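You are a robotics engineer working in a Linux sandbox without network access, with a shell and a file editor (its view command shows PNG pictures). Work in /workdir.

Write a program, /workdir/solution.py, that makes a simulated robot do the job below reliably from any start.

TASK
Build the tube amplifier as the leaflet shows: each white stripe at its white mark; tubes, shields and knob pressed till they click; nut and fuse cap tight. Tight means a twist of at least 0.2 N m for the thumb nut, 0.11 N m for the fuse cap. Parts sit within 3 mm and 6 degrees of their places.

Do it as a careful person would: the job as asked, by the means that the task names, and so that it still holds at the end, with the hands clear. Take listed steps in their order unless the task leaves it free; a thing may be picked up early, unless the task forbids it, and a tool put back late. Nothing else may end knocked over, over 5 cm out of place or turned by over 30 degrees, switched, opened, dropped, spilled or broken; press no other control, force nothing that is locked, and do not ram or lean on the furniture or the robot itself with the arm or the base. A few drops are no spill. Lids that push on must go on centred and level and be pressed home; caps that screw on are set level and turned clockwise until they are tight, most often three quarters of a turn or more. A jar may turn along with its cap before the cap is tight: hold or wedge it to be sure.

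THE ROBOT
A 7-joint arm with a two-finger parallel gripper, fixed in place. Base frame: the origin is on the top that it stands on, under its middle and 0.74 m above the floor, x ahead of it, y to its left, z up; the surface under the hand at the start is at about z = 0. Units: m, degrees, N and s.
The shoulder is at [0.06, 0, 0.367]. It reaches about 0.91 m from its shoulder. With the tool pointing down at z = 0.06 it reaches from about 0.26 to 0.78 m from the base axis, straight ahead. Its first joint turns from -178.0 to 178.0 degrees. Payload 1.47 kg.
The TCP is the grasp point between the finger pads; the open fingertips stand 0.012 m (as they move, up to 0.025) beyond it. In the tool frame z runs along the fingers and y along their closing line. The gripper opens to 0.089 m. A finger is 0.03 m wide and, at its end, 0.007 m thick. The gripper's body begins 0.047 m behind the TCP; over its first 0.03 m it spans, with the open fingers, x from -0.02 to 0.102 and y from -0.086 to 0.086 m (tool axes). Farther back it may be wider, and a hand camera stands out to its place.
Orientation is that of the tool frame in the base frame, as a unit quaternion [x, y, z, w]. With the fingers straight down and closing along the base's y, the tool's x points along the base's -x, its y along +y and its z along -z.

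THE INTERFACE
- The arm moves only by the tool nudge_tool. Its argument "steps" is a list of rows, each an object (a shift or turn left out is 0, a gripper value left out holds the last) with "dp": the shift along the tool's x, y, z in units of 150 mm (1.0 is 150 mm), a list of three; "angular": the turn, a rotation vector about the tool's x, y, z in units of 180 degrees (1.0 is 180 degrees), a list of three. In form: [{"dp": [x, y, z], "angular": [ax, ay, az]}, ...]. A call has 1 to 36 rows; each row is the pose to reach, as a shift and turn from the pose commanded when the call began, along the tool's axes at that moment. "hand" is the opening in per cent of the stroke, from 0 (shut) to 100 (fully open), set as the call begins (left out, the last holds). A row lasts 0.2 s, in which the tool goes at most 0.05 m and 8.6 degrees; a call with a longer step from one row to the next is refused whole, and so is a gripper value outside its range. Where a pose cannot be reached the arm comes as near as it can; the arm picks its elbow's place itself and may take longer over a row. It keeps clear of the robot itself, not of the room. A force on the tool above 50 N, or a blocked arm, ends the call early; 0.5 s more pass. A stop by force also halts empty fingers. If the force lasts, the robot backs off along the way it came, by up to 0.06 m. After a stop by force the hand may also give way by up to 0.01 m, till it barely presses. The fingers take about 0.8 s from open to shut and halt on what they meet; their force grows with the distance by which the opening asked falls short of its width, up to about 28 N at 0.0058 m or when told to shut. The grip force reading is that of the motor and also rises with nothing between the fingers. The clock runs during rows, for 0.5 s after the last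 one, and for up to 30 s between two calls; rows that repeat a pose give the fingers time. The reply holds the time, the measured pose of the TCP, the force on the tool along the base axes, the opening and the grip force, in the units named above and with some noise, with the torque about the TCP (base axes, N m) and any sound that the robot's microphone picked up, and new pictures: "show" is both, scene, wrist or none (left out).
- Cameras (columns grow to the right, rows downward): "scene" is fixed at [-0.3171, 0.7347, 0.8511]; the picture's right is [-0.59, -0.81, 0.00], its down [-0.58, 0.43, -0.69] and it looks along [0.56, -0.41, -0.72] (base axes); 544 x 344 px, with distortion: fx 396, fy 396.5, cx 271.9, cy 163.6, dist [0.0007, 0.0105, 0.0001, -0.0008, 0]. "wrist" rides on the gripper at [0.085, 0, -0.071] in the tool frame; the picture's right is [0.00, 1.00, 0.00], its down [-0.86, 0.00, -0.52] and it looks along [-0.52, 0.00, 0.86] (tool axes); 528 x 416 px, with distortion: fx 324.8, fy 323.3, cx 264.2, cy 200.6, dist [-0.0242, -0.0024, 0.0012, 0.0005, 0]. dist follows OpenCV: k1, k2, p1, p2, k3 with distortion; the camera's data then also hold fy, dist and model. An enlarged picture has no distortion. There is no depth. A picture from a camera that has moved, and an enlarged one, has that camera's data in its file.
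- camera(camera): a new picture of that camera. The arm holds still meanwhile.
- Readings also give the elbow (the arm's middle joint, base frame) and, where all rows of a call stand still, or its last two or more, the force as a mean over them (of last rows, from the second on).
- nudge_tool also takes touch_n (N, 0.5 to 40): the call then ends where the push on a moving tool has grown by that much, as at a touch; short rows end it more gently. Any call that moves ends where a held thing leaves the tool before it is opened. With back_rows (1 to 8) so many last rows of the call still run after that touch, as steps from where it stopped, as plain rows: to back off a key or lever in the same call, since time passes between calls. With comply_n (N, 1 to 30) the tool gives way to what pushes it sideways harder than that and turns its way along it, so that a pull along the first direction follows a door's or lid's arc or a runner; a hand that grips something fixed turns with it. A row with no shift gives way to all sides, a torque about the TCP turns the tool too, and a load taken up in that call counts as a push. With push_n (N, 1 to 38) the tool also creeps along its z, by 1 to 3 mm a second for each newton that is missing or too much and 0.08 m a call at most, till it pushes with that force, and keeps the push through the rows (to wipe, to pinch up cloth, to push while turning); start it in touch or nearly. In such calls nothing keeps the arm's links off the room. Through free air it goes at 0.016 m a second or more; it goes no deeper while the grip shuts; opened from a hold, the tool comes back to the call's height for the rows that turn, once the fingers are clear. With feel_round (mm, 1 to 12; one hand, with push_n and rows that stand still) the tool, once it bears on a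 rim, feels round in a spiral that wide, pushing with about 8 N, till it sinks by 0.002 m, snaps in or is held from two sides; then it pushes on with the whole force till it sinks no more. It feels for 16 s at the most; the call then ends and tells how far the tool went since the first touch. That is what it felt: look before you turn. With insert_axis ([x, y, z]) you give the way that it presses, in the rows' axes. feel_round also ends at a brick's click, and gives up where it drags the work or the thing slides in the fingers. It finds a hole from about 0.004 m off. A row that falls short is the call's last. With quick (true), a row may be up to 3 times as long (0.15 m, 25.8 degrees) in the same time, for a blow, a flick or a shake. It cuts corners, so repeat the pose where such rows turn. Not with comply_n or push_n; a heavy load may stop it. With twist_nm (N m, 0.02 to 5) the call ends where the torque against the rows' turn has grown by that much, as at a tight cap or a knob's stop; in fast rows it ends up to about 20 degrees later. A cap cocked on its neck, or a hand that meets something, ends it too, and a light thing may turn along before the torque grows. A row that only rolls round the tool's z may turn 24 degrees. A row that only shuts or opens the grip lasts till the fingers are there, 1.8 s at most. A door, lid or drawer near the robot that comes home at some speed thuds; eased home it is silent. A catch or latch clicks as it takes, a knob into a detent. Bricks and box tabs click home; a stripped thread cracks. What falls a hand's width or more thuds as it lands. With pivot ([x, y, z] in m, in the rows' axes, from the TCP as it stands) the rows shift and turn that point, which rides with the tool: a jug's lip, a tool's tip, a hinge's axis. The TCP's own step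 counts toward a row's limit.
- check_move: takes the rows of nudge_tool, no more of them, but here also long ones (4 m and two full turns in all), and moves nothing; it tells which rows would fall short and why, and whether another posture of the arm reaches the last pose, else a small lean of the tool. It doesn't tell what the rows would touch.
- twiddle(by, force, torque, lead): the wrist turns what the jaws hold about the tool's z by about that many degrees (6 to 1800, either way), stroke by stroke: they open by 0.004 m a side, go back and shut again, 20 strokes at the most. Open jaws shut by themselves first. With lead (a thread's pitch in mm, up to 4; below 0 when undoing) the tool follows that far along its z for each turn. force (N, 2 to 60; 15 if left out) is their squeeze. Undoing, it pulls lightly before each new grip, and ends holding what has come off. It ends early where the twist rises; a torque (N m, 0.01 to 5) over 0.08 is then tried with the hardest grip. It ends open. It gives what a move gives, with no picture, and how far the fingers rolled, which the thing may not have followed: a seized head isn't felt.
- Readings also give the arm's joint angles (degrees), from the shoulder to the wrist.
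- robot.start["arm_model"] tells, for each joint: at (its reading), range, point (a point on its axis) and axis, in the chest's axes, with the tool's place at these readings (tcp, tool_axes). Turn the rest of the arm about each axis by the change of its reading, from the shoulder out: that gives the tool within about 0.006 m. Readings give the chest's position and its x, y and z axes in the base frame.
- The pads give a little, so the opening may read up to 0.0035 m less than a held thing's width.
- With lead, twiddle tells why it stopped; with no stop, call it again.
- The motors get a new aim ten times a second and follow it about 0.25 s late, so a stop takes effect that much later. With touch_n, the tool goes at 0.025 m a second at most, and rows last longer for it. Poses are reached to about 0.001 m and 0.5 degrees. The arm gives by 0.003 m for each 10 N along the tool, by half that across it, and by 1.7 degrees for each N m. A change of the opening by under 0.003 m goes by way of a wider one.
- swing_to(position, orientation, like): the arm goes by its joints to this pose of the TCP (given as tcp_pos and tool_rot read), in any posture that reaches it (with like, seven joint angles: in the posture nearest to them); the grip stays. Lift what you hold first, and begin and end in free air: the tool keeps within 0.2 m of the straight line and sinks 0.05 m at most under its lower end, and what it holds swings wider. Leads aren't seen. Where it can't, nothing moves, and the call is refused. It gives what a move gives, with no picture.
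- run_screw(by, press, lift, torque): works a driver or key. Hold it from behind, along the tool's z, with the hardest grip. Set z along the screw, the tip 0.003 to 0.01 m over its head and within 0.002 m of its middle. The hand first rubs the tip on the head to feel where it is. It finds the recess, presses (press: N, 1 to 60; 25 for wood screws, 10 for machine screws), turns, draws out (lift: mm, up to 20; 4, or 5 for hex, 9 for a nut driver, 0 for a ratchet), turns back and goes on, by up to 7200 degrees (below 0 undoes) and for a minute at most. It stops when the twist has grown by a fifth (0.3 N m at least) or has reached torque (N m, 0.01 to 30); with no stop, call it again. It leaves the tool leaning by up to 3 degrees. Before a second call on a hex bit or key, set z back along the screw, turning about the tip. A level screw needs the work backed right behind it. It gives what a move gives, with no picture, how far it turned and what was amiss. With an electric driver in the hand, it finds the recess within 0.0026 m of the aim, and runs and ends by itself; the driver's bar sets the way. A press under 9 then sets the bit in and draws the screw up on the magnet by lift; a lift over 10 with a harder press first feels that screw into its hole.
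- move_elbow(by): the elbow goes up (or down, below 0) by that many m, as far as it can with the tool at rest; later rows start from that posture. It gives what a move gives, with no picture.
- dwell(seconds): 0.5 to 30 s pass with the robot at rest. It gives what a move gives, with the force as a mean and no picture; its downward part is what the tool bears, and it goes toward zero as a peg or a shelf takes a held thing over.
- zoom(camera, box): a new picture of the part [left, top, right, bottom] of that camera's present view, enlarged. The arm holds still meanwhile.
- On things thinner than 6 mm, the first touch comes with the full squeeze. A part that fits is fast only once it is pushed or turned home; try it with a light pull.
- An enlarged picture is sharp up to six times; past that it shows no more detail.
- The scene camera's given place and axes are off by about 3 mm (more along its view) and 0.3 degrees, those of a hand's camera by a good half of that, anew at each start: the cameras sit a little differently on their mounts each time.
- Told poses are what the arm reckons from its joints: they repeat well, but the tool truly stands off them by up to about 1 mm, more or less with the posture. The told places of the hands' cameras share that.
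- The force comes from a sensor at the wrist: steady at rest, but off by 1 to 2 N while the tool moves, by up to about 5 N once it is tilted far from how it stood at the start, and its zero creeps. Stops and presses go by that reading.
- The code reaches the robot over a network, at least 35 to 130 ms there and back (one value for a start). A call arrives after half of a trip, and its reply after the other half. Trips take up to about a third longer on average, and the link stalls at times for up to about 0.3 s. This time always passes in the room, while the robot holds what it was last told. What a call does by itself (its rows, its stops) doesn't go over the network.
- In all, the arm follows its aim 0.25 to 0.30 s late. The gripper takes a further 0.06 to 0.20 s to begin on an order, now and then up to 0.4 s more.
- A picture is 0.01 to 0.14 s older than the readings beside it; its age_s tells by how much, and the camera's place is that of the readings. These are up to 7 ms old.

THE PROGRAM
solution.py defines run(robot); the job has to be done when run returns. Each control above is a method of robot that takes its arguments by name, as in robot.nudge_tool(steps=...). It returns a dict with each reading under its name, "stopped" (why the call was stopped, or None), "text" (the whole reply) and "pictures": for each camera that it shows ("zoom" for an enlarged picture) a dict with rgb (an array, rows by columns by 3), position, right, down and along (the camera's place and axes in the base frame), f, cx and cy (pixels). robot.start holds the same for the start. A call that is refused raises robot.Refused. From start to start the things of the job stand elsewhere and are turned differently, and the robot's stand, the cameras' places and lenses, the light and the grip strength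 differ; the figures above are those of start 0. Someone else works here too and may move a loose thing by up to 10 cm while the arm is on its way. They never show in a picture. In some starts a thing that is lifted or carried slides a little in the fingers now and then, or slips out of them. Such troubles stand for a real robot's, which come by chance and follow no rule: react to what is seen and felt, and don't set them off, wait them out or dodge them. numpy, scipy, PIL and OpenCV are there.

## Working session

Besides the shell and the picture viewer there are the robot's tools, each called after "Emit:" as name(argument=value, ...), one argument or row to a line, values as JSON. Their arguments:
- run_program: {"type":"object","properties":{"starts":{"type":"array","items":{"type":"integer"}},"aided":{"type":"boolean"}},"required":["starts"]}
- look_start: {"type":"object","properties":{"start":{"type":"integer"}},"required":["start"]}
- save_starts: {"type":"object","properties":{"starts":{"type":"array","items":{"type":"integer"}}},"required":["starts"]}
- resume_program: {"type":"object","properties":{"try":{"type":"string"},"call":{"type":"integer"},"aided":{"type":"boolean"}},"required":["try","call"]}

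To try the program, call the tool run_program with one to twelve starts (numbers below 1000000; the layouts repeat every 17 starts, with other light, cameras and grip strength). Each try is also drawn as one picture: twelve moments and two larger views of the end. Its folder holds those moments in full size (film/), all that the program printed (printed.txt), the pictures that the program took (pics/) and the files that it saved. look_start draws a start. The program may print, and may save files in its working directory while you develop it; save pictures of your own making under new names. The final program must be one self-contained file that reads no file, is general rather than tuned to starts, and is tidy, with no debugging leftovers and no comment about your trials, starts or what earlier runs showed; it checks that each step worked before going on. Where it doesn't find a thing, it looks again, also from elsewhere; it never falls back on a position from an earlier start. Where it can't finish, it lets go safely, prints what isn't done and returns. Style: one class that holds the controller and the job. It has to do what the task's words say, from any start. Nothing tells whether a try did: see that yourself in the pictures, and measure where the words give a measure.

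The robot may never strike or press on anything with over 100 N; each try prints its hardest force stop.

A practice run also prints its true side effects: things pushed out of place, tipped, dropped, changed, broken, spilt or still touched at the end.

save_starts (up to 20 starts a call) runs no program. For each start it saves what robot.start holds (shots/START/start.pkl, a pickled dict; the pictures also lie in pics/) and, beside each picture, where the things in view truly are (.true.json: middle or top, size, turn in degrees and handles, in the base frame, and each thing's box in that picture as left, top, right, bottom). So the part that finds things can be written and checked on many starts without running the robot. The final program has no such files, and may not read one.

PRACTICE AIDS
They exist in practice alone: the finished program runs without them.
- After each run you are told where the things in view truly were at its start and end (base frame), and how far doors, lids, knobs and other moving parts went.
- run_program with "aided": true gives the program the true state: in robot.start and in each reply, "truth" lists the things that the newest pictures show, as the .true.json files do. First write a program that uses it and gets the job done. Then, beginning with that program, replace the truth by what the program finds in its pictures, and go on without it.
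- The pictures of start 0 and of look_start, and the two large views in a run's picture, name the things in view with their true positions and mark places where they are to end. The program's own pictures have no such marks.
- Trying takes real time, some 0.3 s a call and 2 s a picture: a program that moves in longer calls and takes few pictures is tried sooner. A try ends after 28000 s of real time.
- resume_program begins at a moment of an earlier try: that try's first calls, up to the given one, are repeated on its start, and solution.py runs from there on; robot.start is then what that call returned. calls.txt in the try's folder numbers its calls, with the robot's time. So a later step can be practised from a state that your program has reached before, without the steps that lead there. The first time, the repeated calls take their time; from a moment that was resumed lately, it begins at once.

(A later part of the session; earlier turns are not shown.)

```bash
cd /workdir && wc -l src/*.py && cat dev/mk.sh && cat src/a_geometry.py
```

```text
  381 src/a_geometry.py
  515 src/b_vision.py
  855 src/c_builder.py
    2 src/y_aided.py
   24 src/y_collect.py
    6 src/y_dev.py
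   40 src/z_log.py
 1823 total
#!/bin/bash
cd /workdir/src; f="a_geometry.py b_vision.py c_builder.py"; for x in "$@"; do f="$f $x"; done; cat $f > /workdir/solution.py; python3 -m py_compile /workdir/solution.py && wc -l /workdir/solution.py
"""Build the tube amplifier: cover, thumb nut, fuse, fuse cap, knob, tubes and shields.

Things are found by fitting their edges to the pictures. Grasps and routes are chosen with a
sphere model of the arm. Poses are 4 x 4 frames; lengths are in metres, angles in degrees.
A part's frame lies at its foot, with z along its axis and x toward its white stripe.
"""
import itertools
from types import SimpleNamespace as Record

import cv2
import numpy as np
from scipy.spatial.transform import Rotation

SHOULDER = np.array([.06, 0, .367])
UP = np.array([0, 0, 1.])
STROKE = .089
PLAY = .012
LOOKING = .07
HOVER = .09
TABLE = (.98, .82)
STUD = (.0824, .0358)

# width: between the pads; tips: fingertip height over the foot; mounts: places on the deck;
# mouth and home: height of the foot where it first meets its mount, and when seated;
# repeat: the turn after which the part fits again (0: any).
PARTS = {
    'cover': Record(width=.056, depth=.070, height=.058, tips=.030, repeat=180,
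                    mounts=[STUD], mouth=.104, home=.050),
    'thumb nut': Record(width=.027, height=.014, tips=.003, repeat=0, tight=.2, pitch=.001, thread=.006,
                        mounts=[STUD], mouth=.119, home=.108),
    'fuse': Record(width=.006, height=.032, tips=.020, repeat=0,
                   mounts=[(.0468, -.0465)], mouth=.068, home=.052),
    'fuse cap': Record(width=.026, height=.025, tips=.009, repeat=0, tight=.11, pitch=.002, thread=.0065,
                       mounts=[(.0468, -.0465)], mouth=.0696, home=.0625),
    'knob': Record(width=.031, height=.018, tips=.004, repeat=360, mark=90, clicks=True,
                   mounts=[(.1053, -.0465)], mouth=.064, home=.053),
    'tall tube': Record(width=.035, height=.101, tips=.056, repeat=360, mark=-90, clicks=True,
                        mounts=[(-.0155, .0423), (-.088, .0423)], mouth=.063, home=.0515),
    'short tube': Record(width=.031, height=.073, tips=.038, repeat=360, mark=-90, clicks=True,
                         mounts=[(-.0155, -.0363), (-.088, -.0363)], mouth=.063, home=.0515),
    'shield': Record(width=.039, height=.078, tips=.048, repeat=0, clicks=True,
                     mounts=[(-.0155, -.0363), (-.088, -.0363)], mouth=.1245, home=.050),
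}
# holes: where the parts of these kinds stand; floor: the height of their feet there.
RACKS = {
    'holder': Record(width=.124, depth=.124, height=.018, kinds=('tall tube', 'short tube'),
                     holes=[(x, y) for x in (-.035, .035) for y in (-.035, .035)], floor=.005),
    'block': Record(width=.044, depth=.044, height=.014, kinds=('fuse',), holes=[(0, 0)], floor=0),
}
THINGS = {**RACKS, **PARTS}
TRANSFORMER = Record(width=.047, depth=.061, height=.104, tips=.08)


# ---------------------------------------------------------------- frames

def turn(axis, degrees):
    """A turn about 'x', 'y' or 'z'. An array of angles gives a stack of frames."""
    angle = np.radians(degrees)
    frame = np.zeros(np.shape(angle) + (4, 4)) + np.eye(4)
    i, j = {'x': (1, 2), 'y': (2, 0), 'z': (0, 1)}[axis]
    frame[..., i, i] = frame[..., j, j] = np.cos(angle)
    frame[..., j, i], frame[..., i, j] = np.sin(angle), -np.sin(angle)
    return frame


def shift(x=0, y=0, z=0):
    offset = np.stack(np.broadcast_arrays(x, y, z), -1)
    frame = np.zeros(offset.shape[:-1] + (4, 4)) + np.eye(4)
    frame[..., :3, 3] = offset
    return frame


def spin(vector):
    """The frame of a rotation vector in radians."""
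    frame = np.zeros(np.shape(vector)[:-1] + (4, 4)) + np.eye(4)
    frame[..., :3, :3] = Rotation.from_rotvec(vector).as_matrix()
    return frame


def rotation_vector(frame):
    return Rotation.from_matrix(frame[..., :3, :3]).as_rotvec()


def moved(frame, offset):
    """The frame shifted along the base axes."""
    return shift(*np.moveaxis(np.asarray(offset), -1, 0)) @ frame


def inverse(frame):
    return np.linalg.inv(frame)


def apply(frame, points):
    return np.asarray(points) @ np.swapaxes(frame[..., :3, :3], -1, -2) + frame[..., None, :3, 3]


def length(vectors):
    return np.linalg.norm(vectors, axis=-1)


def unit(vectors):
    return vectors / (length(vectors)[..., None] + 1e-12)


def dot(a, b):
    return (a * b).sum(-1)


def heading(vectors):
    return np.degrees(np.arctan2(vectors[..., 1], vectors[..., 0]))


def wrap(degrees):
    return (degrees + 180) % 360 - 180


def is_upright(frame):
    return frame[2, 2] > .7


def middle(thing):
    return apply(thing.frame, [THINGS[thing.kind].height / 2 * UP])[0]


def apart(first, second):
    """How far the points of a hand-sized thing lie apart between two frames."""
    probes = [[0, 0, 0], [0, 0, .06], [.04, 0, 0]]
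    return length(apply(first, probes) - apply(second, probes)).max()


def line(start, goal, count=30):
    """Frames from start to goal along a straight line, turning evenly."""
    share = np.linspace(0, 1, count)[:, None]
    frames = start @ spin(share * rotation_vector(inverse(start) @ goal))
    frames[:, :3, 3] = start[:3, 3] + share * (goal - start)[:3, 3]
    return frames


# ---------------------------------------------------------------- solids and the arm's model

def prism(frame, size_x, size_y, low, high, corner=0., margin=.012):
    """An upright solid in `frame`; `margin` is the room that the arm likes to leave round it."""
    return Record(into=inverse(frame @ shift(z=(low + high) / 2)), corner=corner, margin=margin,
                  half=np.array([size_x / 2 - corner, size_y / 2 - corner, (high - low) / 2]))


def cylinder(frame, width, low, high, margin=.012):
    return prism(frame, width, width, low, high, width / 2, margin)


def distance(points, solid):
    """Signed distance of points from a solid."""
    x, y, z = np.moveaxis(np.abs(apply(solid.into, points)) - solid.half, -1, 0)
    flat = np.hypot(np.maximum(x, 0), np.maximum(y, 0)) + np.minimum(np.maximum(x, y), 0)
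    flat -= solid.corner
    return np.hypot(np.maximum(flat, 0), np.maximum(z, 0)) + np.minimum(np.maximum(flat, z), 0)


def solid_of(thing):
    spec = THINGS[thing.kind]
    if hasattr(spec, 'depth'):
        return prism(thing.frame, spec.width, spec.depth, 0, spec.height,
                     margin=.004 if thing.kind in RACKS else .012)
    return cylinder(thing.frame, spec.width, 0, spec.height)


def chassis_solids(chassis):
    stud = chassis @ shift(*STUD)
    core = [prism(stud, .048, .063, 0, .104, margin=.002), cylinder(stud, .006, 0, .119, .002)]
    for solid in core:
        solid.transformer = True
    return [prism(chassis, .294, .164, 0, .051, margin=.003)] + core


def mount_frame(chassis, spec, mount):
    return chassis @ shift(*mount, spec.home) @ turn('z', getattr(spec, 'mark', 0))


def percent(opening):
    return float(np.clip(100 * opening / STROKE, 0, 100))


def fingertip(opening):
    """How far the fingertips stand beyond the TCP."""
    return np.sqrt(.055 ** 2 - (opening / 2 - .009) ** 2) - .0299


def hand_spheres(opening):
    """The hand as rows of x, y, z and radius in the tool frame."""
    tip, inner = fingertip(opening), opening / 2
    spheres = [(-.04, 0, -.095, .018), (-.04, 0, -.122, .018), (.091, 0, -.078, .022),
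               (.091, 0, -.097, .022), (.05, 0, -.125, .014), (.07, 0, -.11, .014),
               (0, 0, -.072, .025), (0, 0, -.17, .045), (0, 0, -.21, .045), (0, 0, -.25, .05)]
    for side in (-1, 1):
        for back, thick in ((0, .007), (.01, .008), (.02, .013), (.03, .015), (.04, .018),
                            (.05, .026), (.061, .034)):
            spheres += [(x, side * (inner + thick), tip - back, 0) for x in (-.015, 0, .015)]
        spheres += [(x, side * inner, tip - back, 0) for x in (-.015, .015) for back in (0, .02)]
        spheres += [(0, side * (inner + .031), z, .016) for z in (-.057, -.08)]
        spheres += [(0, side * .03, -.072, .025), (0, side * .016, -.105, .038),
                    (0, side * .016, -.135, .038)]
    return np.array(spheres)


def span(spec, grip=None):
    """A part's width between the pads in this grip, or else in the widest."""
    return spec.width if grip is not None and abs(grip[1, 1]) < .7 else getattr(spec, 'depth', spec.width)


def laden_spheres(spec, grip):
    """The hand with a part in it; `grip` is the part's frame in the tool frame."""
    if hasattr(spec, 'depth'):
        rim = [(x * spec.width / 2, y * spec.depth / 2) for x in (-1, 0, 1) for y in (-1, 0, 1)]
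    else:
        rim = spec.width / 2 * turn('z', np.arange(0, 360, 45))[:, :2, 0]
    points = [(x, y, z) for x, y in rim for z in np.linspace(0, spec.height, 4)]
    return np.vstack([hand_spheres(span(spec, grip)), np.c_[apply(grip, points), np.zeros(len(points))]])


def forward(joints):
    """The tool's frames for a stack of joint angles."""
    frame = shift(*SHOULDER)
    links = [(0, 0), (0, 0), (0, 0), (.0525, .293), (-.0775, .3425), (0, 0), (-.076, .247)]
    for (x, z), axis, angle in zip(links, 'zyzyzyz', joints.T):
        frame = frame @ shift(x, 0, z) @ turn(axis, angle)
    return frame @ turn('z', 180)


def joints_for(tool):
    """Joint angles that bring the tool to this frame with the elbow up."""
    bearing = heading(tool[:3, 3] - SHOULDER)
    joints = np.array([bearing, 0, 0, 130, 0, 50, wrap(bearing - heading(tool[:3, 0]))])
    trials = np.diag([1, 1, .3, 1, 1, 1, 1])
    for _ in range(16):
        tools = forward(np.vstack([joints, joints + trials]))
        errors = np.c_[(tool - tools)[:, :3, 3], .25 * rotation_vector(tool @ inverse(tools))]
        slopes = errors[0] - errors[1:]
        step = slopes @ np.linalg.solve(slopes.T @ slopes + 1e-7 * np.eye(6), errors[0]) @ trials
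        joints = joints + step / max(1, np.abs(step).max() / 25)
    return wrap(joints + [0, 0, 0, -90, 0, 0, 0]) + [0, 0, 0, 90, 0, 0, 0]


def arm_posture(tools):
    """The elbow-up posture for a stack of tool frames: its strain and the links' spheres."""
    axis = tools[:, :3, 2]
    flange = tools[:, :3, 3] - .247 * axis - SHOULDER
    upper, fore = np.hypot(.0525, .293), np.hypot(.0775, .3425)
    hinge = unit(np.cross(UP, flange))
    for _ in range(10):
        wrist = flange + .076 * unit(np.cross(hinge, axis))
        side, span = unit(np.cross(UP, wrist)), length(wrist)
        outward = np.cross(side, UP)
        fold = np.arccos(np.clip((span ** 2 - upper ** 2 - fore ** 2) / (2 * upper * fore), -1, 1))
        pitch = (np.arctan2(dot(wrist, outward), wrist[:, 2])
                 - np.arctan2(fore * np.sin(fold), upper + fore * np.cos(fold)))
        slope = (pitch + fold + np.arctan2(.0775, .3425))[:, None]
        forearm = np.sin(slope) * outward + np.cos(slope) * UP
        hinge = unit(hinge + unit(np.cross(forearm, axis) + .45 * side))
    elbow = upper * (np.sin(pitch)[:, None] * outward + np.cos(pitch)[:, None] * UP)
    bend = np.degrees(fold) + 22.9
    twist = np.degrees(np.arccos(np.clip(dot(hinge, side), -1, 1)))
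    roll = np.degrees(np.arccos(np.clip(-dot(hinge, tools[:, :3, 1]), -1, 1)))
    strain = (twist / 70) ** 2
    for value, easy, limit in ((bend, 162, 177), (-bend, -65, -40), (twist, 80, 115),
                               (roll, 145, 169), (-length(wrist[:, :2]), -.11, -.06)):
        share = np.maximum(value - easy, 0) / (limit - easy)
        strain = strain + np.where(share < 1, 3 * share ** 2, np.inf)
    links = [(wrist, .05), ((wrist + flange) / 2, .055), (elbow, .07), (elbow - .06 * side, .06)]
    links += [(wrist - back * forearm - aside * hinge, .045) for back, aside in
              ((0, .055), (.06, .06), (.12, .04), (.18, 0), (.25, 0), (.32, 0))]
    trunk = [(0 * side, .062), (.06 * side, .06), (.3 * elbow + .04 * side, .055),
             (.6 * elbow, .055)]

    def stack(spheres):
        return np.stack([c for c, _ in spheres], 1) + SHOULDER, np.array([r for _, r in spheres])

    return strain, stack(links), stack(trunk)


def risk(tools, spheres, solids, most_strain=np.inf):
    """What it costs to hold the tool at each of these frames; infinite where it cannot be."""
    shape, tools = tools.shape[:-2], tools.reshape(-1, 4, 4)
    strain, (links, link_radii), (trunk, trunk_radii) = arm_posture(tools)
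    hand = apply(tools, spheres[:, :3])
    big = (spheres[:, 3] > 0) | (spheres[:, 2] > .025)

    def penalty(gap, margin):
        return np.where(gap > .0015, 6 * np.maximum(1 - gap / margin, 0) ** 2, np.inf)

    # The arm can turn its elbow aside for its own pole, so that only counts as strain.
    strain += 6 * np.clip(.4 - (distance(links, POLE) - link_radii).min(1) / .05, 0, None) ** 2
    gaps = length(hand[:, big, None] - trunk[:, None]) - spheres[big, 3, None] - trunk_radii
    cost = np.minimum(strain, most_strain) + penalty(gaps.min((1, 2)) - .005, .02)
    for solid in solids:
        near = np.isfinite(cost) & (distance(tools[:, :3, 3], solid) < .35)
        gap = (distance(hand[near], solid) - spheres[:, 3]).min(1, initial=1)
        cost[near] += penalty(gap, solid.margin)
        if solid.into is not POLE.into:
            cost += penalty((distance(links, solid) - link_radii).min(1), .04)
    return cost.reshape(shape)


def way_out(tools):
    """The steepest way up that keeps a part between the open pads."""
    closing = tools[..., :3, 1]
    return unit(UP - closing * closing[..., 2:])


def grasp_options(spec, frame):
    """Tool frames in the part's frame, by yaw and by style, and what each of them costs."""
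    yaws = np.arange(0, 360, 90 if hasattr(spec, 'depth') else 10)
    if is_upright(frame):
        tilts = np.array([0, 8, -8, 16, -16, 25, -25, 35, -35, 45, -45, 55, -55])
        angles = np.radians(np.abs(tilts))
        heights, bites = spec.tips + .012 * np.cos(angles) + .015 * np.sin(angles), .012
        costs = (tilts / 16) ** 2
    else:
        slants = np.array([45, 55, 65, 78, 90, 105, 120])
        tilts, shares, bites = map(np.ravel, np.meshgrid(np.r_[slants, -slants],
                                                         (.68, .5, .32), (.012, .005)))
        heights = shares * spec.height
        costs = (tilts / 70) ** 2 + 3 * (.68 - shares) + 2 * (bites < .01)
    grasps = (turn('z', yaws)[:, None] @ shift(z=heights) @ turn('x', 180) @ turn('y', tilts)
              @ shift(z=bites - fingertip(spec.width)))
    tools, hand = frame @ grasps, hand_spheres(spec.width + PLAY)
    tips = np.vstack([hand, hand_spheres(spec.width)])
    lift = np.maximum(.003 - apply(tools, tips[tips[:, 2] > .01, :3])[..., 2].min(-1), 0)
    grasps = inverse(frame) @ moved(tools, lift[..., None] * way_out(tools))
    body = hand[hand[:, 3] > 0]
    room = distance(apply(grasps, body[:, :3]), cylinder(np.eye(4), spec.width, 0, spec.height))
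    good = ((room - body[:, 3]).min(-1) > .003) & (lift < bites - .003 + .25 * bites)
    good &= (tools[..., 2, 2] < -.55) & (np.abs(tools[..., 2, 1]) < .55)
    return yaws, grasps, np.where(good, costs + 12 * tools[..., 2, 1] ** 2, np.inf)


def station_risk(tools, spec, solids, rise=None, costs=0.):
    """Adds the risk of setting a part down from `rise` at these tool frames, or else of taking it."""
    stops = [(0, 0, PLAY), (0, 0, 0)]
    if rise is None:
        stops += [(0, back, PLAY) for back in (.02, .05, HOVER)] + [(.02, 0, 0)]
    else:
        stops += [(up, 0, PLAY) for up in (.015, .035, .06, rise)]
    worst = np.where(np.isfinite(costs), np.zeros(tools.shape[:-2]), np.inf)
    for up, back, play in stops:
        left = np.isfinite(worst)
        if left.any():
            there = moved(tools[left] @ shift(z=-back), up * way_out(tools[left]))
            cost = risk(there, hand_spheres(span(spec) + play), solids)
            # A part that cannot be lifted where it stands can still be drawn aside first.
            worst[left] = np.maximum(worst[left], cost.clip(max=12 if up and rise is None else None))
    return costs + worst


def stroke_cost(costs):
    """What screwing adds at each yaw: it needs a wide free run, most of it still ahead."""
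    free = costs < costs.min(0) + 4
    ahead, behind = (np.cumprod([np.roll(free, sense * k, 0) for k in range(33)], 0).sum(0) * 10
                     for sense in (1, -1))
    return 300 / np.clip(ahead + behind - 20, 1, 320) + 60 / (ahead + 1)


def mounting_cost(chassis):
    """How awkward the whole job is with the chassis standing at this frame."""
    total, solids = 0, STAND + chassis_solids(chassis)
    for kind, spec in PARTS.items():
        for mount in spec.mounts:
            target = mount_frame(chassis, spec, mount)
            _, grasps, costs = grasp_options(spec, target)
            costs = station_risk(target @ grasps, spec, solids, spec.mouth - spec.home + .06, costs)
            if hasattr(spec, 'tight'):
                costs += stroke_cost(costs)
            total += min(costs.min(), 40) ** 2 / 8
            solids = solids + [solid_of(Record(kind=kind, frame=target))] * (kind != 'fuse') * (
                kind != 'short tube')
    return total


POLE = cylinder(shift(-.095, .17), .075, .1, 2, margin=.03)
STAND = [POLE, prism(shift(.0025, .0485), .283, .361, .06, .104, margin=.015),
         cylinder(shift(.06), .14, 0, .115), cylinder(shift(.06), .11, .1, .33, margin=.02)]
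UNDER_STAND = prism(shift(.0025, .0485), .24, .31, 0, .104)
```

```bash
cd /workdir && cat src/b_vision.py
```

```text
# ---------------------------------------------------------------- pictures

def project(view, points):
    """Pixel places of points, and their depths."""
    x, y, depth = np.moveaxis(apply(view.into, points), -1, 0)
    depth = np.maximum(depth, 1e-3)
    return np.stack([x, y], -1) / depth[..., None] * view.focal + view.centre, depth


def sample(image, pixels, outside=0.):
    """The image's values at these pixel places."""
    flat = pixels.reshape(-1, 2).astype(np.float32)
    grid = np.resize(flat, (len(flat) // 1000 + 1, 1000, 2))
    values = cv2.remap(image, grid, None, cv2.INTER_LINEAR, borderValue=(outside,) * 4)
    values = values.reshape((-1,) + image.shape[2:])[:len(flat)]
    return values.reshape(pixels.shape[:-1] + image.shape[2:])


def told_frame(picture):
    frame = shift(*picture['position'])
    frame[:3, :3] = Rotation.from_matrix(
        np.column_stack([picture[key] for key in ('right', 'down', 'along')])).as_matrix()
    return frame


def make_view(picture, frame, wood):
    """A picture without distortion, taken from this frame. `wood` is the table's colour."""
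    focal = np.array([picture['f'], picture.get('fy', picture['f'])])
    centre = np.array([picture['cx'], picture['cy']]) - .5
    rgb = np.asarray(picture['rgb'], np.float32)
    seen = np.ones(rgb.shape[:2], np.float32)
    if picture.get('dist') is not None:
        matrix = np.array([[focal[0], 0, centre[0]], [0, focal[1], centre[1]], [0, 0, 1]])
        rgb, seen = (cv2.undistort(image, matrix, np.array(picture['dist'], float))
                     for image in (rgb, seen))
    red, green, blue = np.moveaxis(np.log(blur(rgb, .6) + 8), -1, 0)
    inside = cv2.erode(np.uint8(seen > .99), np.ones((5, 5)), borderValue=0)
    return Record(tone=np.float32(np.dstack([red - green, blue - green, green])), wood=wood,
                  frame=frame, into=inverse(frame), focal=focal, centre=centre,
                  size=np.array(seen.shape[::-1]), limit=np.float32(9 * inside), maps={})


def changed(record, **fields):
    return Record(**{**vars(record), **fields})


def sees(view, points):
    """Which points the view shows."""
    pixels, depths = project(view, points)
    return (.01 < depths) & (depths < sample(view.limit, pixels))


def blur(image, sigma):
    return cv2.GaussianBlur(image, (0, 0), sigma)


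def mask_hand(view, tool, opening):
    """Mark the part of the view that the fingers hide."""
    tip = fingertip(opening)
    for side in (-1, 1):
        for sections in (((0, .007), (.022, .012), (.058, .028)), ((.055, .04), (.075, .045))):
            corners = [(x, side * (opening / 2 + y), tip - back) for back, thick in sections
                       for x in (-.015, .016) for y in (-.001, thick)]
            outline = cv2.convexHull(np.int32(project(view, apply(tool, corners))[0]))
            cv2.fillConvexPoly(view.limit, outline, 0)
    view.limit = cv2.erode(view.limit, np.ones((5, 5)))


def mask_solids(view, solids):
    """The view with a note, at each pixel, of how far it sees before a solid is in the way."""
    columns, rows = np.meshgrid(*(np.arange(1.5, size, 4) for size in view.size))
    rays = np.dstack([(np.dstack([columns, rows]) - view.centre) / view.focal, 1 + 0 * rows])
    nearest = np.full(rows.shape, 9.)
    for solid in solids:
        local = solid.into @ view.frame
        half, ways = solid.half + [solid.corner, solid.corner, 0], rays @ local[:3, :3].T + 1e-9
        walls = [(side * half - local[:3, 3]) / ways for side in (-1, 1)]
        enter, leave = np.minimum(*walls).max(-1), np.maximum(*walls).min(-1)
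        nearest = np.minimum(nearest, np.where((0 < enter) & (enter < leave), enter + .004, 9))
    nearest = cv2.resize(np.float32(nearest), view.limit.shape[::-1], interpolation=cv2.INTER_NEAREST)
    return changed(view, limit=np.minimum(view.limit, nearest), maps={})


def edge_map(view, grain):
    """The view's edges as doubled directions, at a grain given in pixels, and its depth limit."""
    grain = 2 ** (max(round(2 * np.log2(grain)), -1) / 2)
    if grain not in view.maps:
        sigma = max(.7, grain / 2)
        tone = blur(view.tone, sigma)
        across, down = (cv2.Sobel(tone, -1, *order) * np.float32([2.5, 2, 1]) * sigma ** .5 / 8
                        for order in ((1, 0), (0, 1)))
        xx, yy, xy = dot(across, across), dot(down, down), dot(across, down)
        contrast = blur(xx + yy, 2 * sigma) + .035 ** 2
        edges = blur(np.dstack([xx - yy, 2 * xy]) / contrast[..., None], .8 * grain)
        view.maps = {**dict(list(view.maps.items())[-2:]),
                     grain: np.float32(np.dstack([edges, view.limit]))}
    return view.maps[grain]


# Shapes are given in millimetres. An edge sample is a row of: place, the stretch of edge that it
# stands for, and the normals of the two faces that meet there. A paint sample is a row of: place,
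# normal, and how the colour differs from the table's wood (log of red and of blue over green).
WOOD = (.2, -.37)
GREY, BRASS, RED, BROWN, BEECH, CREAM = (
    (-.14, .27), (.11, -.7), (.55, .17), (.28, .1), (.08, 0), (-.07, .16))


def edge(start, end, first=UP, second=UP, weight=1., count=6):
    stretch = (np.array(end) - start) / count
    return [[*(start + (k + .5) * stretch), *(weight * stretch), *first, *second]
            for k in range(count)]


def ring(radius, z, first=UP, second=None, weight=1., at=(0, 0), count=16):
    """A circle where a flat face meets the round side, or else the second face."""
    return [[*(radius * out + [*at, z]), *(weight * 2 * np.pi * radius / count * along), *first,
             *(out if second is None else second)]
            for out, along, _ in turn('z', np.arange(count) * 360 / count)[:, :3, :3].swapaxes(1, 2)]


def flanks(radius, low, high, weight=1.):
    """The outline of a round side, for an eye toward x."""
    return [row for y in (-radius, radius) for row in edge(
        (.09 * radius, y, low), (.09 * radius, y, high), (1, 0, 0), (1, 0, 0), weight, 5)]


def drum(radius, low, high, weight=1.):
    return (ring(radius, low, -UP, weight=weight) + flanks(radius, low, high, weight)
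            + ring(radius, high, weight=weight))


def button(radius, height):
    """A drum with a groove under its bevelled top."""
    return (ring(radius, .3, -UP) + flanks(radius, .3, height - 2.6)
            + ring(radius, height - 2.6, weight=.7) + ring(radius - .3, height - 1.3, weight=.5)
            + ring(radius - 1.3, height, UP, UP, .7))


def cuboid(size_x, size_y, low, high, at=(0, 0), weight=1.):
    half, rows = np.array([size_x, size_y, 0]) / 2, []
    for out, along, _ in turn('z', np.arange(0, 360, 90))[:, :3, :3].swapaxes(1, 2):
        first, last = ((out + side * along) * half + [*at, 0] for side in (-1, 1))
        rows += edge(first + high * UP, last + high * UP, out, UP, weight)
        rows += edge(first + low * UP, last + low * UP, out, -UP, weight / 2, 3)
        rows += edge(last + low * UP, last + high * UP, out, along, weight, 3)
    return rows


def top_paint(colour, radius, z, at=(0, 0), count=4, face=UP):
    return [[*(radius * out + [*at, z]), *face, *colour]
            for out in turn('z', 45 + np.arange(count) * 360 / count)[:, :3, 0]]


def side_paint(colour, radius, *heights):
    return [[*(radius * out + z * UP), *(out - .4 * np.array([1, 0, 0])), *colour]
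            for z in heights for out in turn('z', [-35, 35])[:, :3, 0]]


def shape(edges, paint, key, is_round=True):
    """`key` is the height of a spot on the axis near which the thing always shows edges."""
    edges, paint = np.array(edges, float), np.array(paint, float)
    edges[:, :6] /= 1000
    paint[:, :3] /= 1000
    return Record(edges=edges, paint=paint, key=key / 1000, is_round=is_round,
                  total=length(edges[:, 3:6]).sum())


def tube(glass, plate, micas, getter, base):
    edges = (drum(15.3, 13.6, 30) + flanks(glass, 39, getter[1] - 6, .4) + flanks(plate, *micas, .7)
             + flanks(9.5, 2, 13, .3) + ring(*getter, UP, -UP, 1.3))
    for z in micas:
        edges += ring(.855 * glass, z, UP, -UP, .6)
    paint = top_paint(GREY, 4, getter[1] + 3) + side_paint(GREY, 4, *np.linspace(*micas, 4)[1:3])
    return shape(edges, paint + side_paint(base, 15.4, 17, 24), 31)


def chassis_shape(taken=()):
    """The chassis without the mounts that are taken."""
    def is_free(at):
        return all(length(np.array(at) - 1000 * np.array(mount)) > 5 for mount in taken)

    edges, paint = cuboid(269, 158.4, 49.9, 50, (.5, 0), .4), []
    for x, y in 1000 * np.array(PARTS['tall tube'].mounts + PARTS['short tube'].mounts):
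        edges += cuboid(4.3, 9.3, 49.9, 50, (x, y - 25.9))[::2]
        if is_free((x, y)):
            edges += ring(16.7, 63, UP, UP, 2, (x, y))
            paint += top_paint(CREAM, 13, 63, (x, y))
    if is_free((46.8, -46.5)):
        edges += ring(8, 68.6, UP, UP, 2, (46.8, -46.5))
    size = (47, 61, 50, 104) if is_free((82.4, 35.8)) else (55, 69, 50, 108)
    edges += cuboid(*size, (82.4, 35.8), .3) + cuboid(4.3, 9.3, 49.9, 50, (105.2, -23))
    return shape(edges, paint + top_paint(GREY, 15, 50, (-52, 3)), 63, False)


def leaflet_shape():
    corners = np.array([(-210, -94, 0), (210, -94, 0), (210, 48, 265), (-210, 48, 265)])
    front = (0, -.88, .47)
    edges = [row for k in range(4) for row in edge(corners[k - 1], corners[k], front, UP, count=16)]
    paint = [[*(row[:3] + .04 * (corners.mean(0) - row[:3])), *front, *GREY] for row in edges]
    return shape(edges, paint, 0, False)


SHAPES = {
    'cover': shape(cuboid(55, 69, 0, 57.6) + ring(3.6, 58, UP, UP, 2),
                   top_paint(RED, 24, 58, count=8), 58, False),
    'thumb nut': shape(drum(13.6, 3.5, 13.8) + ring(3.4, 13.8, UP, UP, count=8),
                       top_paint(BRASS, 8, 14) + top_paint(BRASS, 8, 0, face=-UP), 14),
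    'fuse': shape(drum(3.1, .3, 6.8) + flanks(2.9, 7, 25) + drum(3.1, 24.9, 31.6),
                  top_paint(GREY, 0, 32, count=1) + side_paint(GREY, 2, 10, 20), 30),
    'fuse cap': shape(button(12.9, 25), top_paint(GREY, 7, 25) + side_paint(GREY, 12, 12), 25),
    'knob': shape(button(15.7, 18.2), top_paint(BROWN, 9, 18) + side_paint(BROWN, 15, 8), 18),
    'tall tube': tube(17.9, 10.1, (41, 84.2), (12.7, 97), BROWN),
    'short tube': tube(14.1, 6, (41.2, 56.5), (9.9, 70), GREY),
    'shield': shape(ring(19.9, 77.6) + ring(17, 78, UP, UP) + flanks(19.8, 0, 78, .5)
                    + ring(19.9, 0, -UP, weight=.5), top_paint(GREY, 18.4, 78, count=8), 78),
    'block': shape(cuboid(44, 44, 0, 14), top_paint(BEECH, 20, 14, count=8), 14, False),
    'holder': shape(cuboid(124, 124, 0, 18) + [row for x, y in RACKS['holder'].holes for row in
                                               ring(9.8, 18, UP, UP, 1.5, (1e3 * x, 1e3 * y), 8)],
                    top_paint(BEECH, 22, 18, count=8) + top_paint(BEECH, 72, 18), 18, False),
    'socket': shape(ring(16.7, 63, UP, UP), top_paint(CREAM, 11, 63), 63),
    'chassis': chassis_shape(),
    'leaflet': leaflet_shape(),
}
# The score of a thing in plain sight.
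PLAIN = {'holder': .85, 'block': .85, 'cover': 1., 'thumb nut': 1., 'fuse': .4, 'fuse cap': 1.,
         'knob': .85, 'tall tube': .55, 'short tube': .55, 'shield': .95}


def match(form, frames, views, grain):
    """How well the views show the shape at each of these frames: by its edges, by its colours."""
    if frames[..., 0, 0].size > 4000:
        chunks = np.array_split(frames.reshape(-1, 4, 4), frames[..., 0, 0].size // 3000 + 1)
        scores = np.hstack([match(form, chunk, views, grain) for chunk in chunks])
        return scores.reshape((2,) + frames.shape[:-2])
    stack, sums = frames.reshape(-1, 4, 4), np.zeros((4, frames[..., 0, 0].size))
    for view in views:
        pixels, depths = project(view, stack[:, :3, 3] + form.key * stack[:, :3, 2])
        near = (np.abs(pixels - view.size / 2) < view.size / 2
                + .04 * view.focal / np.maximum(depths, .1)[:, None]).all(-1) & (depths > .04)
        if not near.any():
            continue
        poses = stack[near]
        eyes = dot(poses[:, :3, :3].swapaxes(1, 2), (view.frame - poses)[:, None, :3, 3])
        if form.is_round:
            poses = poses @ turn('z', heading(eyes))
            eyes = np.c_[length(eyes[:, :2]), 0 * eyes[:, 1], eyes[:, 2]]
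        lens = np.c_[np.diag(view.focal), view.centre]
        lens = np.float32(np.vstack([lens, UP]) @ (view.into @ poses)[:, :3]).swapaxes(0, 1)
        edges = edge_map(view, grain * view.focal[0] / np.median(depths[near]))

        def facing(places, normals):
            return np.float32(eyes) @ np.float32(normals.T) > dot(places, normals)

        def look(image, places):
            x, y, depth = lens @ np.float32(np.c_[places, np.ones(len(places))].T)
            depth = np.maximum(depth, .01)
            x, y = x / depth, y / depth
            return x, y, depth, *cv2.split(cv2.remap(image, x, y, cv2.INTER_LINEAR))

        places, stretches, *normals = np.split(form.edges, 4, 1)
        x, y, depth, even, odd, limit = look(edges, places)
        dx, dy, dz = lens[..., :3] @ np.float32(stretches.T / view.focal[0])
        dx, dy = dx - x * dz, dy - y * dz
        size = np.sqrt(dx * dx + dy * dy) + 1e-9
        seen = (depth < limit) & (facing(places, normals[0]) | facing(places, normals[1]))
        sums[0, near] += (seen * (even * (dy * dy - dx * dx) - 2 * odd * dx * dy) / size).sum(1)
        sums[1, near] += (seen * size).sum(1)
        places, normals, colours = np.split(form.paint, [3, 6], 1)
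        x, y, depth, red, blue, _ = look(view.tone, places)
        seen = (depth < cv2.remap(view.limit, x, y, cv2.INTER_NEAREST)) & facing(places, normals)
        red, blue = red - view.wood[0], blue - view.wood[1]
        a, b = np.float32(colours.T / dot(colours, colours))
        alike = np.clip(1.5 * (red * a + blue * b), -.5, 1) - np.abs(red * b - blue * a).clip(.3, 1.3)
        sums[2, near] += (seen * (alike + .3)).sum(1)
        sums[3, near] += seen.sum(1)
    scores = sums[::2] / (sums[1::2] + [[.4 * form.total], [.2 * len(form.paint)]])
    return scores.reshape((2,) + frames.shape[:-2])


def refine(form, frames, views, freedom, grains, axes=None):
    """Fit a stack of frames to the views. Returns the frames and their scores.

    `freedom` holds the first steps along and about x, y and z, in the base's or in other `axes`.
    """
    random, axes = np.random.default_rng(0), np.eye(3) if axes is None else axes[:3, :3]
    pivots = shift(*(frames[:, :3, 3] + form.key * frames[:, :3, 2]).T)[:, None]
    steps = np.diag(np.r_[freedom[:3], np.radians(freedom[3:])])
    mean, spread = np.zeros((len(frames), 1, 6)), np.array([steps] * len(frames))
    count = 25 * np.count_nonzero(freedom)
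    weights = np.log(count // 5 + .5) - np.log(np.arange(1, count // 5 + 1))
    weights = (weights / weights.sum())[:, None]

    def placed(changes):
        turns = spin((changes[..., 3:] @ axes.T).reshape(-1, 3)).reshape(changes.shape[:2] + (4, 4))
        return moved(pivots @ turns @ inverse(pivots) @ frames[:, None], changes[..., :3] @ axes.T)

    for grain in np.repeat(grains, 3):
        trials = random.normal(size=(count, spread.shape[1])) @ spread
        edges, colours = match(form, placed(mean + trials), views, grain)
        order = np.argsort(-edges - .1 * colours, 1)[:, :len(weights), None]
        best = np.take_along_axis(trials, order, 1)
        mean = mean + (weights * best).sum(1, keepdims=True)
        spread = np.concatenate([.9 * np.sqrt(weights) * best, .4 * spread], 1)
    frames = placed(mean)[:, 0]
    return frames, match(form, frames, views, .001)


def resting_frames(kind, pose):
    """The ways in which a thing rests on a flat place, with its key spot over the origin."""
    form = SHAPES[kind]
    if pose == 'lying':
        slope = 93 if kind == 'short tube' else 90
        return (shift(z=PARTS[kind].width / 2) @ turn('z', np.arange(0, 360, 10.))
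                @ turn('y', slope) @ shift(z=-form.key))
    frames = turn('z', np.arange(0, 1 if form.is_round else 180 if kind == 'cover' else 90, 9.))
    return frames @ shift(z=PARTS[kind].height) @ turn('x', 180) if pose == 'overturned' else frames


def poses_of(kind, tidy):
    """The poses in which a thing can rest outside a rack: as it is laid out, or after a fall."""
    if kind in ('tall tube', 'short tube', 'fuse'):
        return {'tall tube': ['lying'], 'short tube': ['lying', 'standing'],
                'fuse': [] if tidy else ['lying']}[kind]
    return ['standing'] if tidy or kind in RACKS else ['standing', 'lying', 'overturned']


def likeness(thing):
    """How well the thing was seen: about 1 where it is truly there."""
    return (thing.scores[0] + .2 * thing.scores[1]) / PLAIN[thing.kind]


def busiest(places, views, count):
    """The places round which the views show most edges."""
    busy, seen = 0, .2
    for view in views:
        (pixels, depths), visible = project(view, places), sees(view, places)
        if visible.any():
            scale = view.focal[0] / np.median(depths[visible])
            energy = blur(length(edge_map(view, .001 * scale)[..., :2]), .011 * scale)
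            busy, seen = busy + visible * sample(energy, pixels), seen + visible
    return np.argsort(-busy / seen + np.zeros(len(places)))[:count]


def detect(kind, pose, places, views, count):
    """The likeliest things of a kind that rest on these places."""
    form, rests = SHAPES[kind], resting_frames(kind, pose)
    if kind in PARTS:
        keys = places + apply(rests[0], [form.key * UP])
        places = places[busiest(keys, views, max(len(places) // 10, 10000 // len(rests)))]
    elif kind in RACKS:
        places = places[::3]
    frames = shift(*places.T)[:, None] @ rests
    edges, colours = match(form, frames, views, .0025 if kind != 'holder' else .004)
    scores, chosen = edges + .12 * colours, []
    while len(chosen) < count and scores.max(initial=0) > 0:
        place, rest = np.unravel_index(scores.argmax(), scores.shape)
        chosen.append(frames[place, rest])
        alike = dot(rests[:, :3, 2], rests[rest, :3, 2]) > .8
        scores[np.ix_(length(places - places[place]) < .012, alike)] = 0
    if not chosen:
        return []
    frames, scores = refine(form, np.array(chosen), views,
                            [.002, .002, 0, 0, 0, 4 * (len(rests) > 1)], (.002, .001))
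    return [Record(kind=kind, frame=frame, scores=score) for frame, score in zip(frames, scores.T)]


def settle(thing, views):
    """The thing as the views show it, shifted and turned a little on what it rests on."""
    form = SHAPES[thing.kind]
    turning = 0 if form.is_round and abs(thing.frame[2, 2]) > .99 else 2
    frames, scores = refine(form, thing.frame[None], views, [.002, .002, 0, 0, 0, turning],
                            (.002, .001, .0005))
    return changed(thing, frame=frames[0], scores=scores[:, 0])


def find_grip(kind, tool, grip, view):
    """How a part sits between the pads, as it may have slid from `grip`, and its edge score."""
    ticks = np.linspace(-.008, .008, 33)
    x, z, pitch = map(np.ravel, np.meshgrid(ticks, ticks, np.linspace(-8, 8, 11)))
    grips = shift(x, 0, z) @ turn('y', pitch) @ grip
    edges, _ = match(SHAPES[kind], tool @ grips, [view], .0005)
    best = np.argmax(edges - 10 * np.hypot(x, z) - .00035 * np.abs(pitch) / PARTS[kind].height)
    return grips[best], edges[best]


def find_stripe(thing, views):
    """The turn about its axis that brings the thing's x to its white stripe, and the contrast."""
    yaws = np.arange(360.)
    outward = turn('z', yaws)[:, None, :3, 0]
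    if thing.kind == 'knob':
        places, normals = outward * np.linspace(.008, .013, 6)[:, None] + .018 * UP, UP
    else:
        places, normals = outward * .0156 + np.linspace(.017, .029, 6)[:, None] * UP, outward
    places, normals = apply(thing.frame, places), normals @ thing.frame[:3, :3].T
    total, weight = 0, .3
    for view in views:
        light = sample(view.tone[..., 2], project(view, places)[0])
        light = np.mean([np.roll(light, step, 0) for step in range(-4, 5)], 0)
        facing = dot(unit(view.frame[:3, 3] - places), normals)
        facing = np.clip(facing - .1, 0, 1) * sees(view, places)
        facing = np.minimum(np.roll(facing, 14, 0), np.roll(facing, -14, 0))
        beside = np.maximum(np.roll(light, 17, 0), np.roll(light, -17, 0))
        total, weight = total + (facing * (light - beside)).sum(1), weight + facing.sum(1)
    contrast = np.roll(total / weight, 180 - np.argmax(total / weight))
    peak = np.maximum(contrast - contrast.max() / 2, 0)[165:196]
    yaw = np.argmax(total / weight) + np.average(np.arange(-15, 16), weights=peak + 1e-9)
    return wrap(yaw), contrast.max()


def best_fit(form, frames, views, grain):
    """The best of many frames for a large thing that stands on the table, and its edge score."""
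    frames = frames.reshape(-1, 4, 4)
    edges, colours = match(form, frames, views, grain)
    frames, scores = refine(form, frames[np.argsort(-edges - .1 * colours)[:12]], views,
                            [grain, grain, 0, 0, 0, 1.5], (grain, grain / 2, .002))
    return frames[scores[0].argmax()], scores[0].max()


def find_chassis(views):
    """Search all round the robot for sockets, and fit the chassis to them."""
    ticks = np.arange(-.6, .6, .005)
    places = np.array([(x, y, 0) for x in ticks for y in ticks if .1 < np.hypot(x, y) < .6])
    sockets = np.array([thing.frame for thing in detect('socket', 'standing', places, views, 24)])
    mounts = np.array(PARTS['tall tube'].mounts + PARTS['short tube'].mounts)
    poses = turn('z', np.arange(0, 360, 3.))[:, None] @ shift(*-mounts.T)
    return best_fit(SHAPES['chassis'], sockets[:, None, None] @ poses, views, .004)


def follow_chassis(chassis, form, views):
    """Where the chassis stands now, close to where it stood or else farther off, and the score."""
    (frame,), ((score,), _) = refine(form, chassis[None], views, [.002, .002, 0, 0, 0, 1],
                                     (.002, .001, .0005))
    if score > .35:
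        return frame, score
    ticks = np.arange(-.1, .101, .007)
    places = shift(*np.meshgrid(ticks, ticks))[..., None, :, :]
    return best_fit(form, chassis @ places @ turn('z', np.arange(-24, 25, 3)), views, .004)


def find_leaflet(views, table):
    ticks = np.arange(-.2, .2, .01)
    places = shift(*np.meshgrid(ticks, .25 + ticks / 2))[..., None, :, :]
    return best_fit(SHAPES['leaflet'], table @ places @ turn('z', np.arange(-12, 13, 2)), views, .008)


def camera_correction(views, chassis):
    """How the hand camera truly sits on its mount, from views of the chassis at rest.

    Returns that as a frame in the camera's told axes, and the frame of the chassis.
    """
    rows = [np.c_[np.zeros((6, 2)), np.diag([1 / .003] * 3 + [1 / .003] * 3), np.zeros(6)]]
    spot, yaws = shift(-.05, 0, .06), []
    for view in views:
        if not sees(view, apply(chassis @ spot, [(-.04, 0, 0), (.04, 0, 0), (0, .04, 0)])).all():
            continue
        (frame,), (edges, _) = refine(SHAPES['chassis'], chassis[None], [view],
                                      [.004, .004, .002, 0, 0, 1], (.003, .0015, .0007, .0004))
        if edges > .5:
            seen, axes = (view.into @ frame @ spot)[:3, 3], view.into[:3, :3]
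            weight = (np.eye(3) - .75 * np.outer(unit(seen), unit(seen))) / (.001 * seen[2])
            rows.append(weight @ np.c_[axes[:, :2], -np.eye(3), np.cross(np.eye(3), seen),
                                       axes @ ((frame - chassis) @ spot)[:3, 3]])
            yaws.append(heading((inverse(chassis) @ frame)[:3, 0]))
    if len(yaws) < 3:
        raise RuntimeError('the chassis is not seen well enough')
    rows = np.vstack(rows)
    fit = np.linalg.lstsq(rows[:, :-1], rows[:, -1], rcond=None)[0]
    return (shift(*fit[2:5]) @ spin(fit[5:]),
            shift(*fit[:2]) @ chassis @ spot @ turn('z', np.median(yaws)) @ inverse(spot))


def wood_colour(view, table):
    """The colour that the camera gives to the table top."""
    ticks = np.arange(-.45, .45, .01)
    places = apply(table, [(x, y / 2, 0) for x in ticks for y in ticks])
    colours = sample(view.tone, project(view, places[sees(view, places)])[0])[:, :2]
    return np.median(colours[colours[:, 1] <= np.median(colours[:, 1])], 0)


def blocked(points, eye, solids):
    """Which points are hidden from the eye."""
    steps = np.geomspace(.002, .3, 36)[:, None, None]
    way = eye - points
    rays = points + np.minimum(steps, length(way)[:, None] - .03) * unit(way)
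    hidden = np.zeros(len(points), bool)
    for solid in solids:
        hidden |= (distance(rays, solid) < -.0005).any(0)
    return hidden


def find_table(views, chassis):
    """The frame of the table top, which carries the chassis near its middle."""
    step = .005
    ticks = np.arange(-120, 121) * step
    grid = np.stack([*np.meshgrid(ticks, ticks), np.zeros((len(ticks),) * 2)], -1)
    warmth = [blur(np.exp(view.tone[..., 2]) * (view.tone[..., 0] - 2 * view.tone[..., 1]), 1)
              for view in views]
    best = (-np.inf, None)
    for yaw in range(-36, 37):
        frame, profiles = chassis @ turn('z', yaw), np.zeros((2, len(ticks) - 4))
        for view, image in zip(views, warmth):
            top = sample(image, project(view, apply(frame, grid))[0], np.nan)
            for profile, part in zip(profiles, (top, top.T)):
                profile += np.nan_to_num(part[:, :-4] - part[:, 4:]).clip(-30, 30).sum(0)
        score, middle = 0, []
        for profile, size in zip(profiles, TABLE):
            span = round(size / step)
            centres = ticks[2:-2 - span] + size / 2
            fit = np.where(np.abs(centres) < .1, profile[span:] - profile[:-span], -np.inf)
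            score += fit.max()
            middle.append(centres[fit.argmax()])
        best = max(best, (score, frame @ shift(*middle)), key=lambda entry: entry[0])
    return best[1]
```

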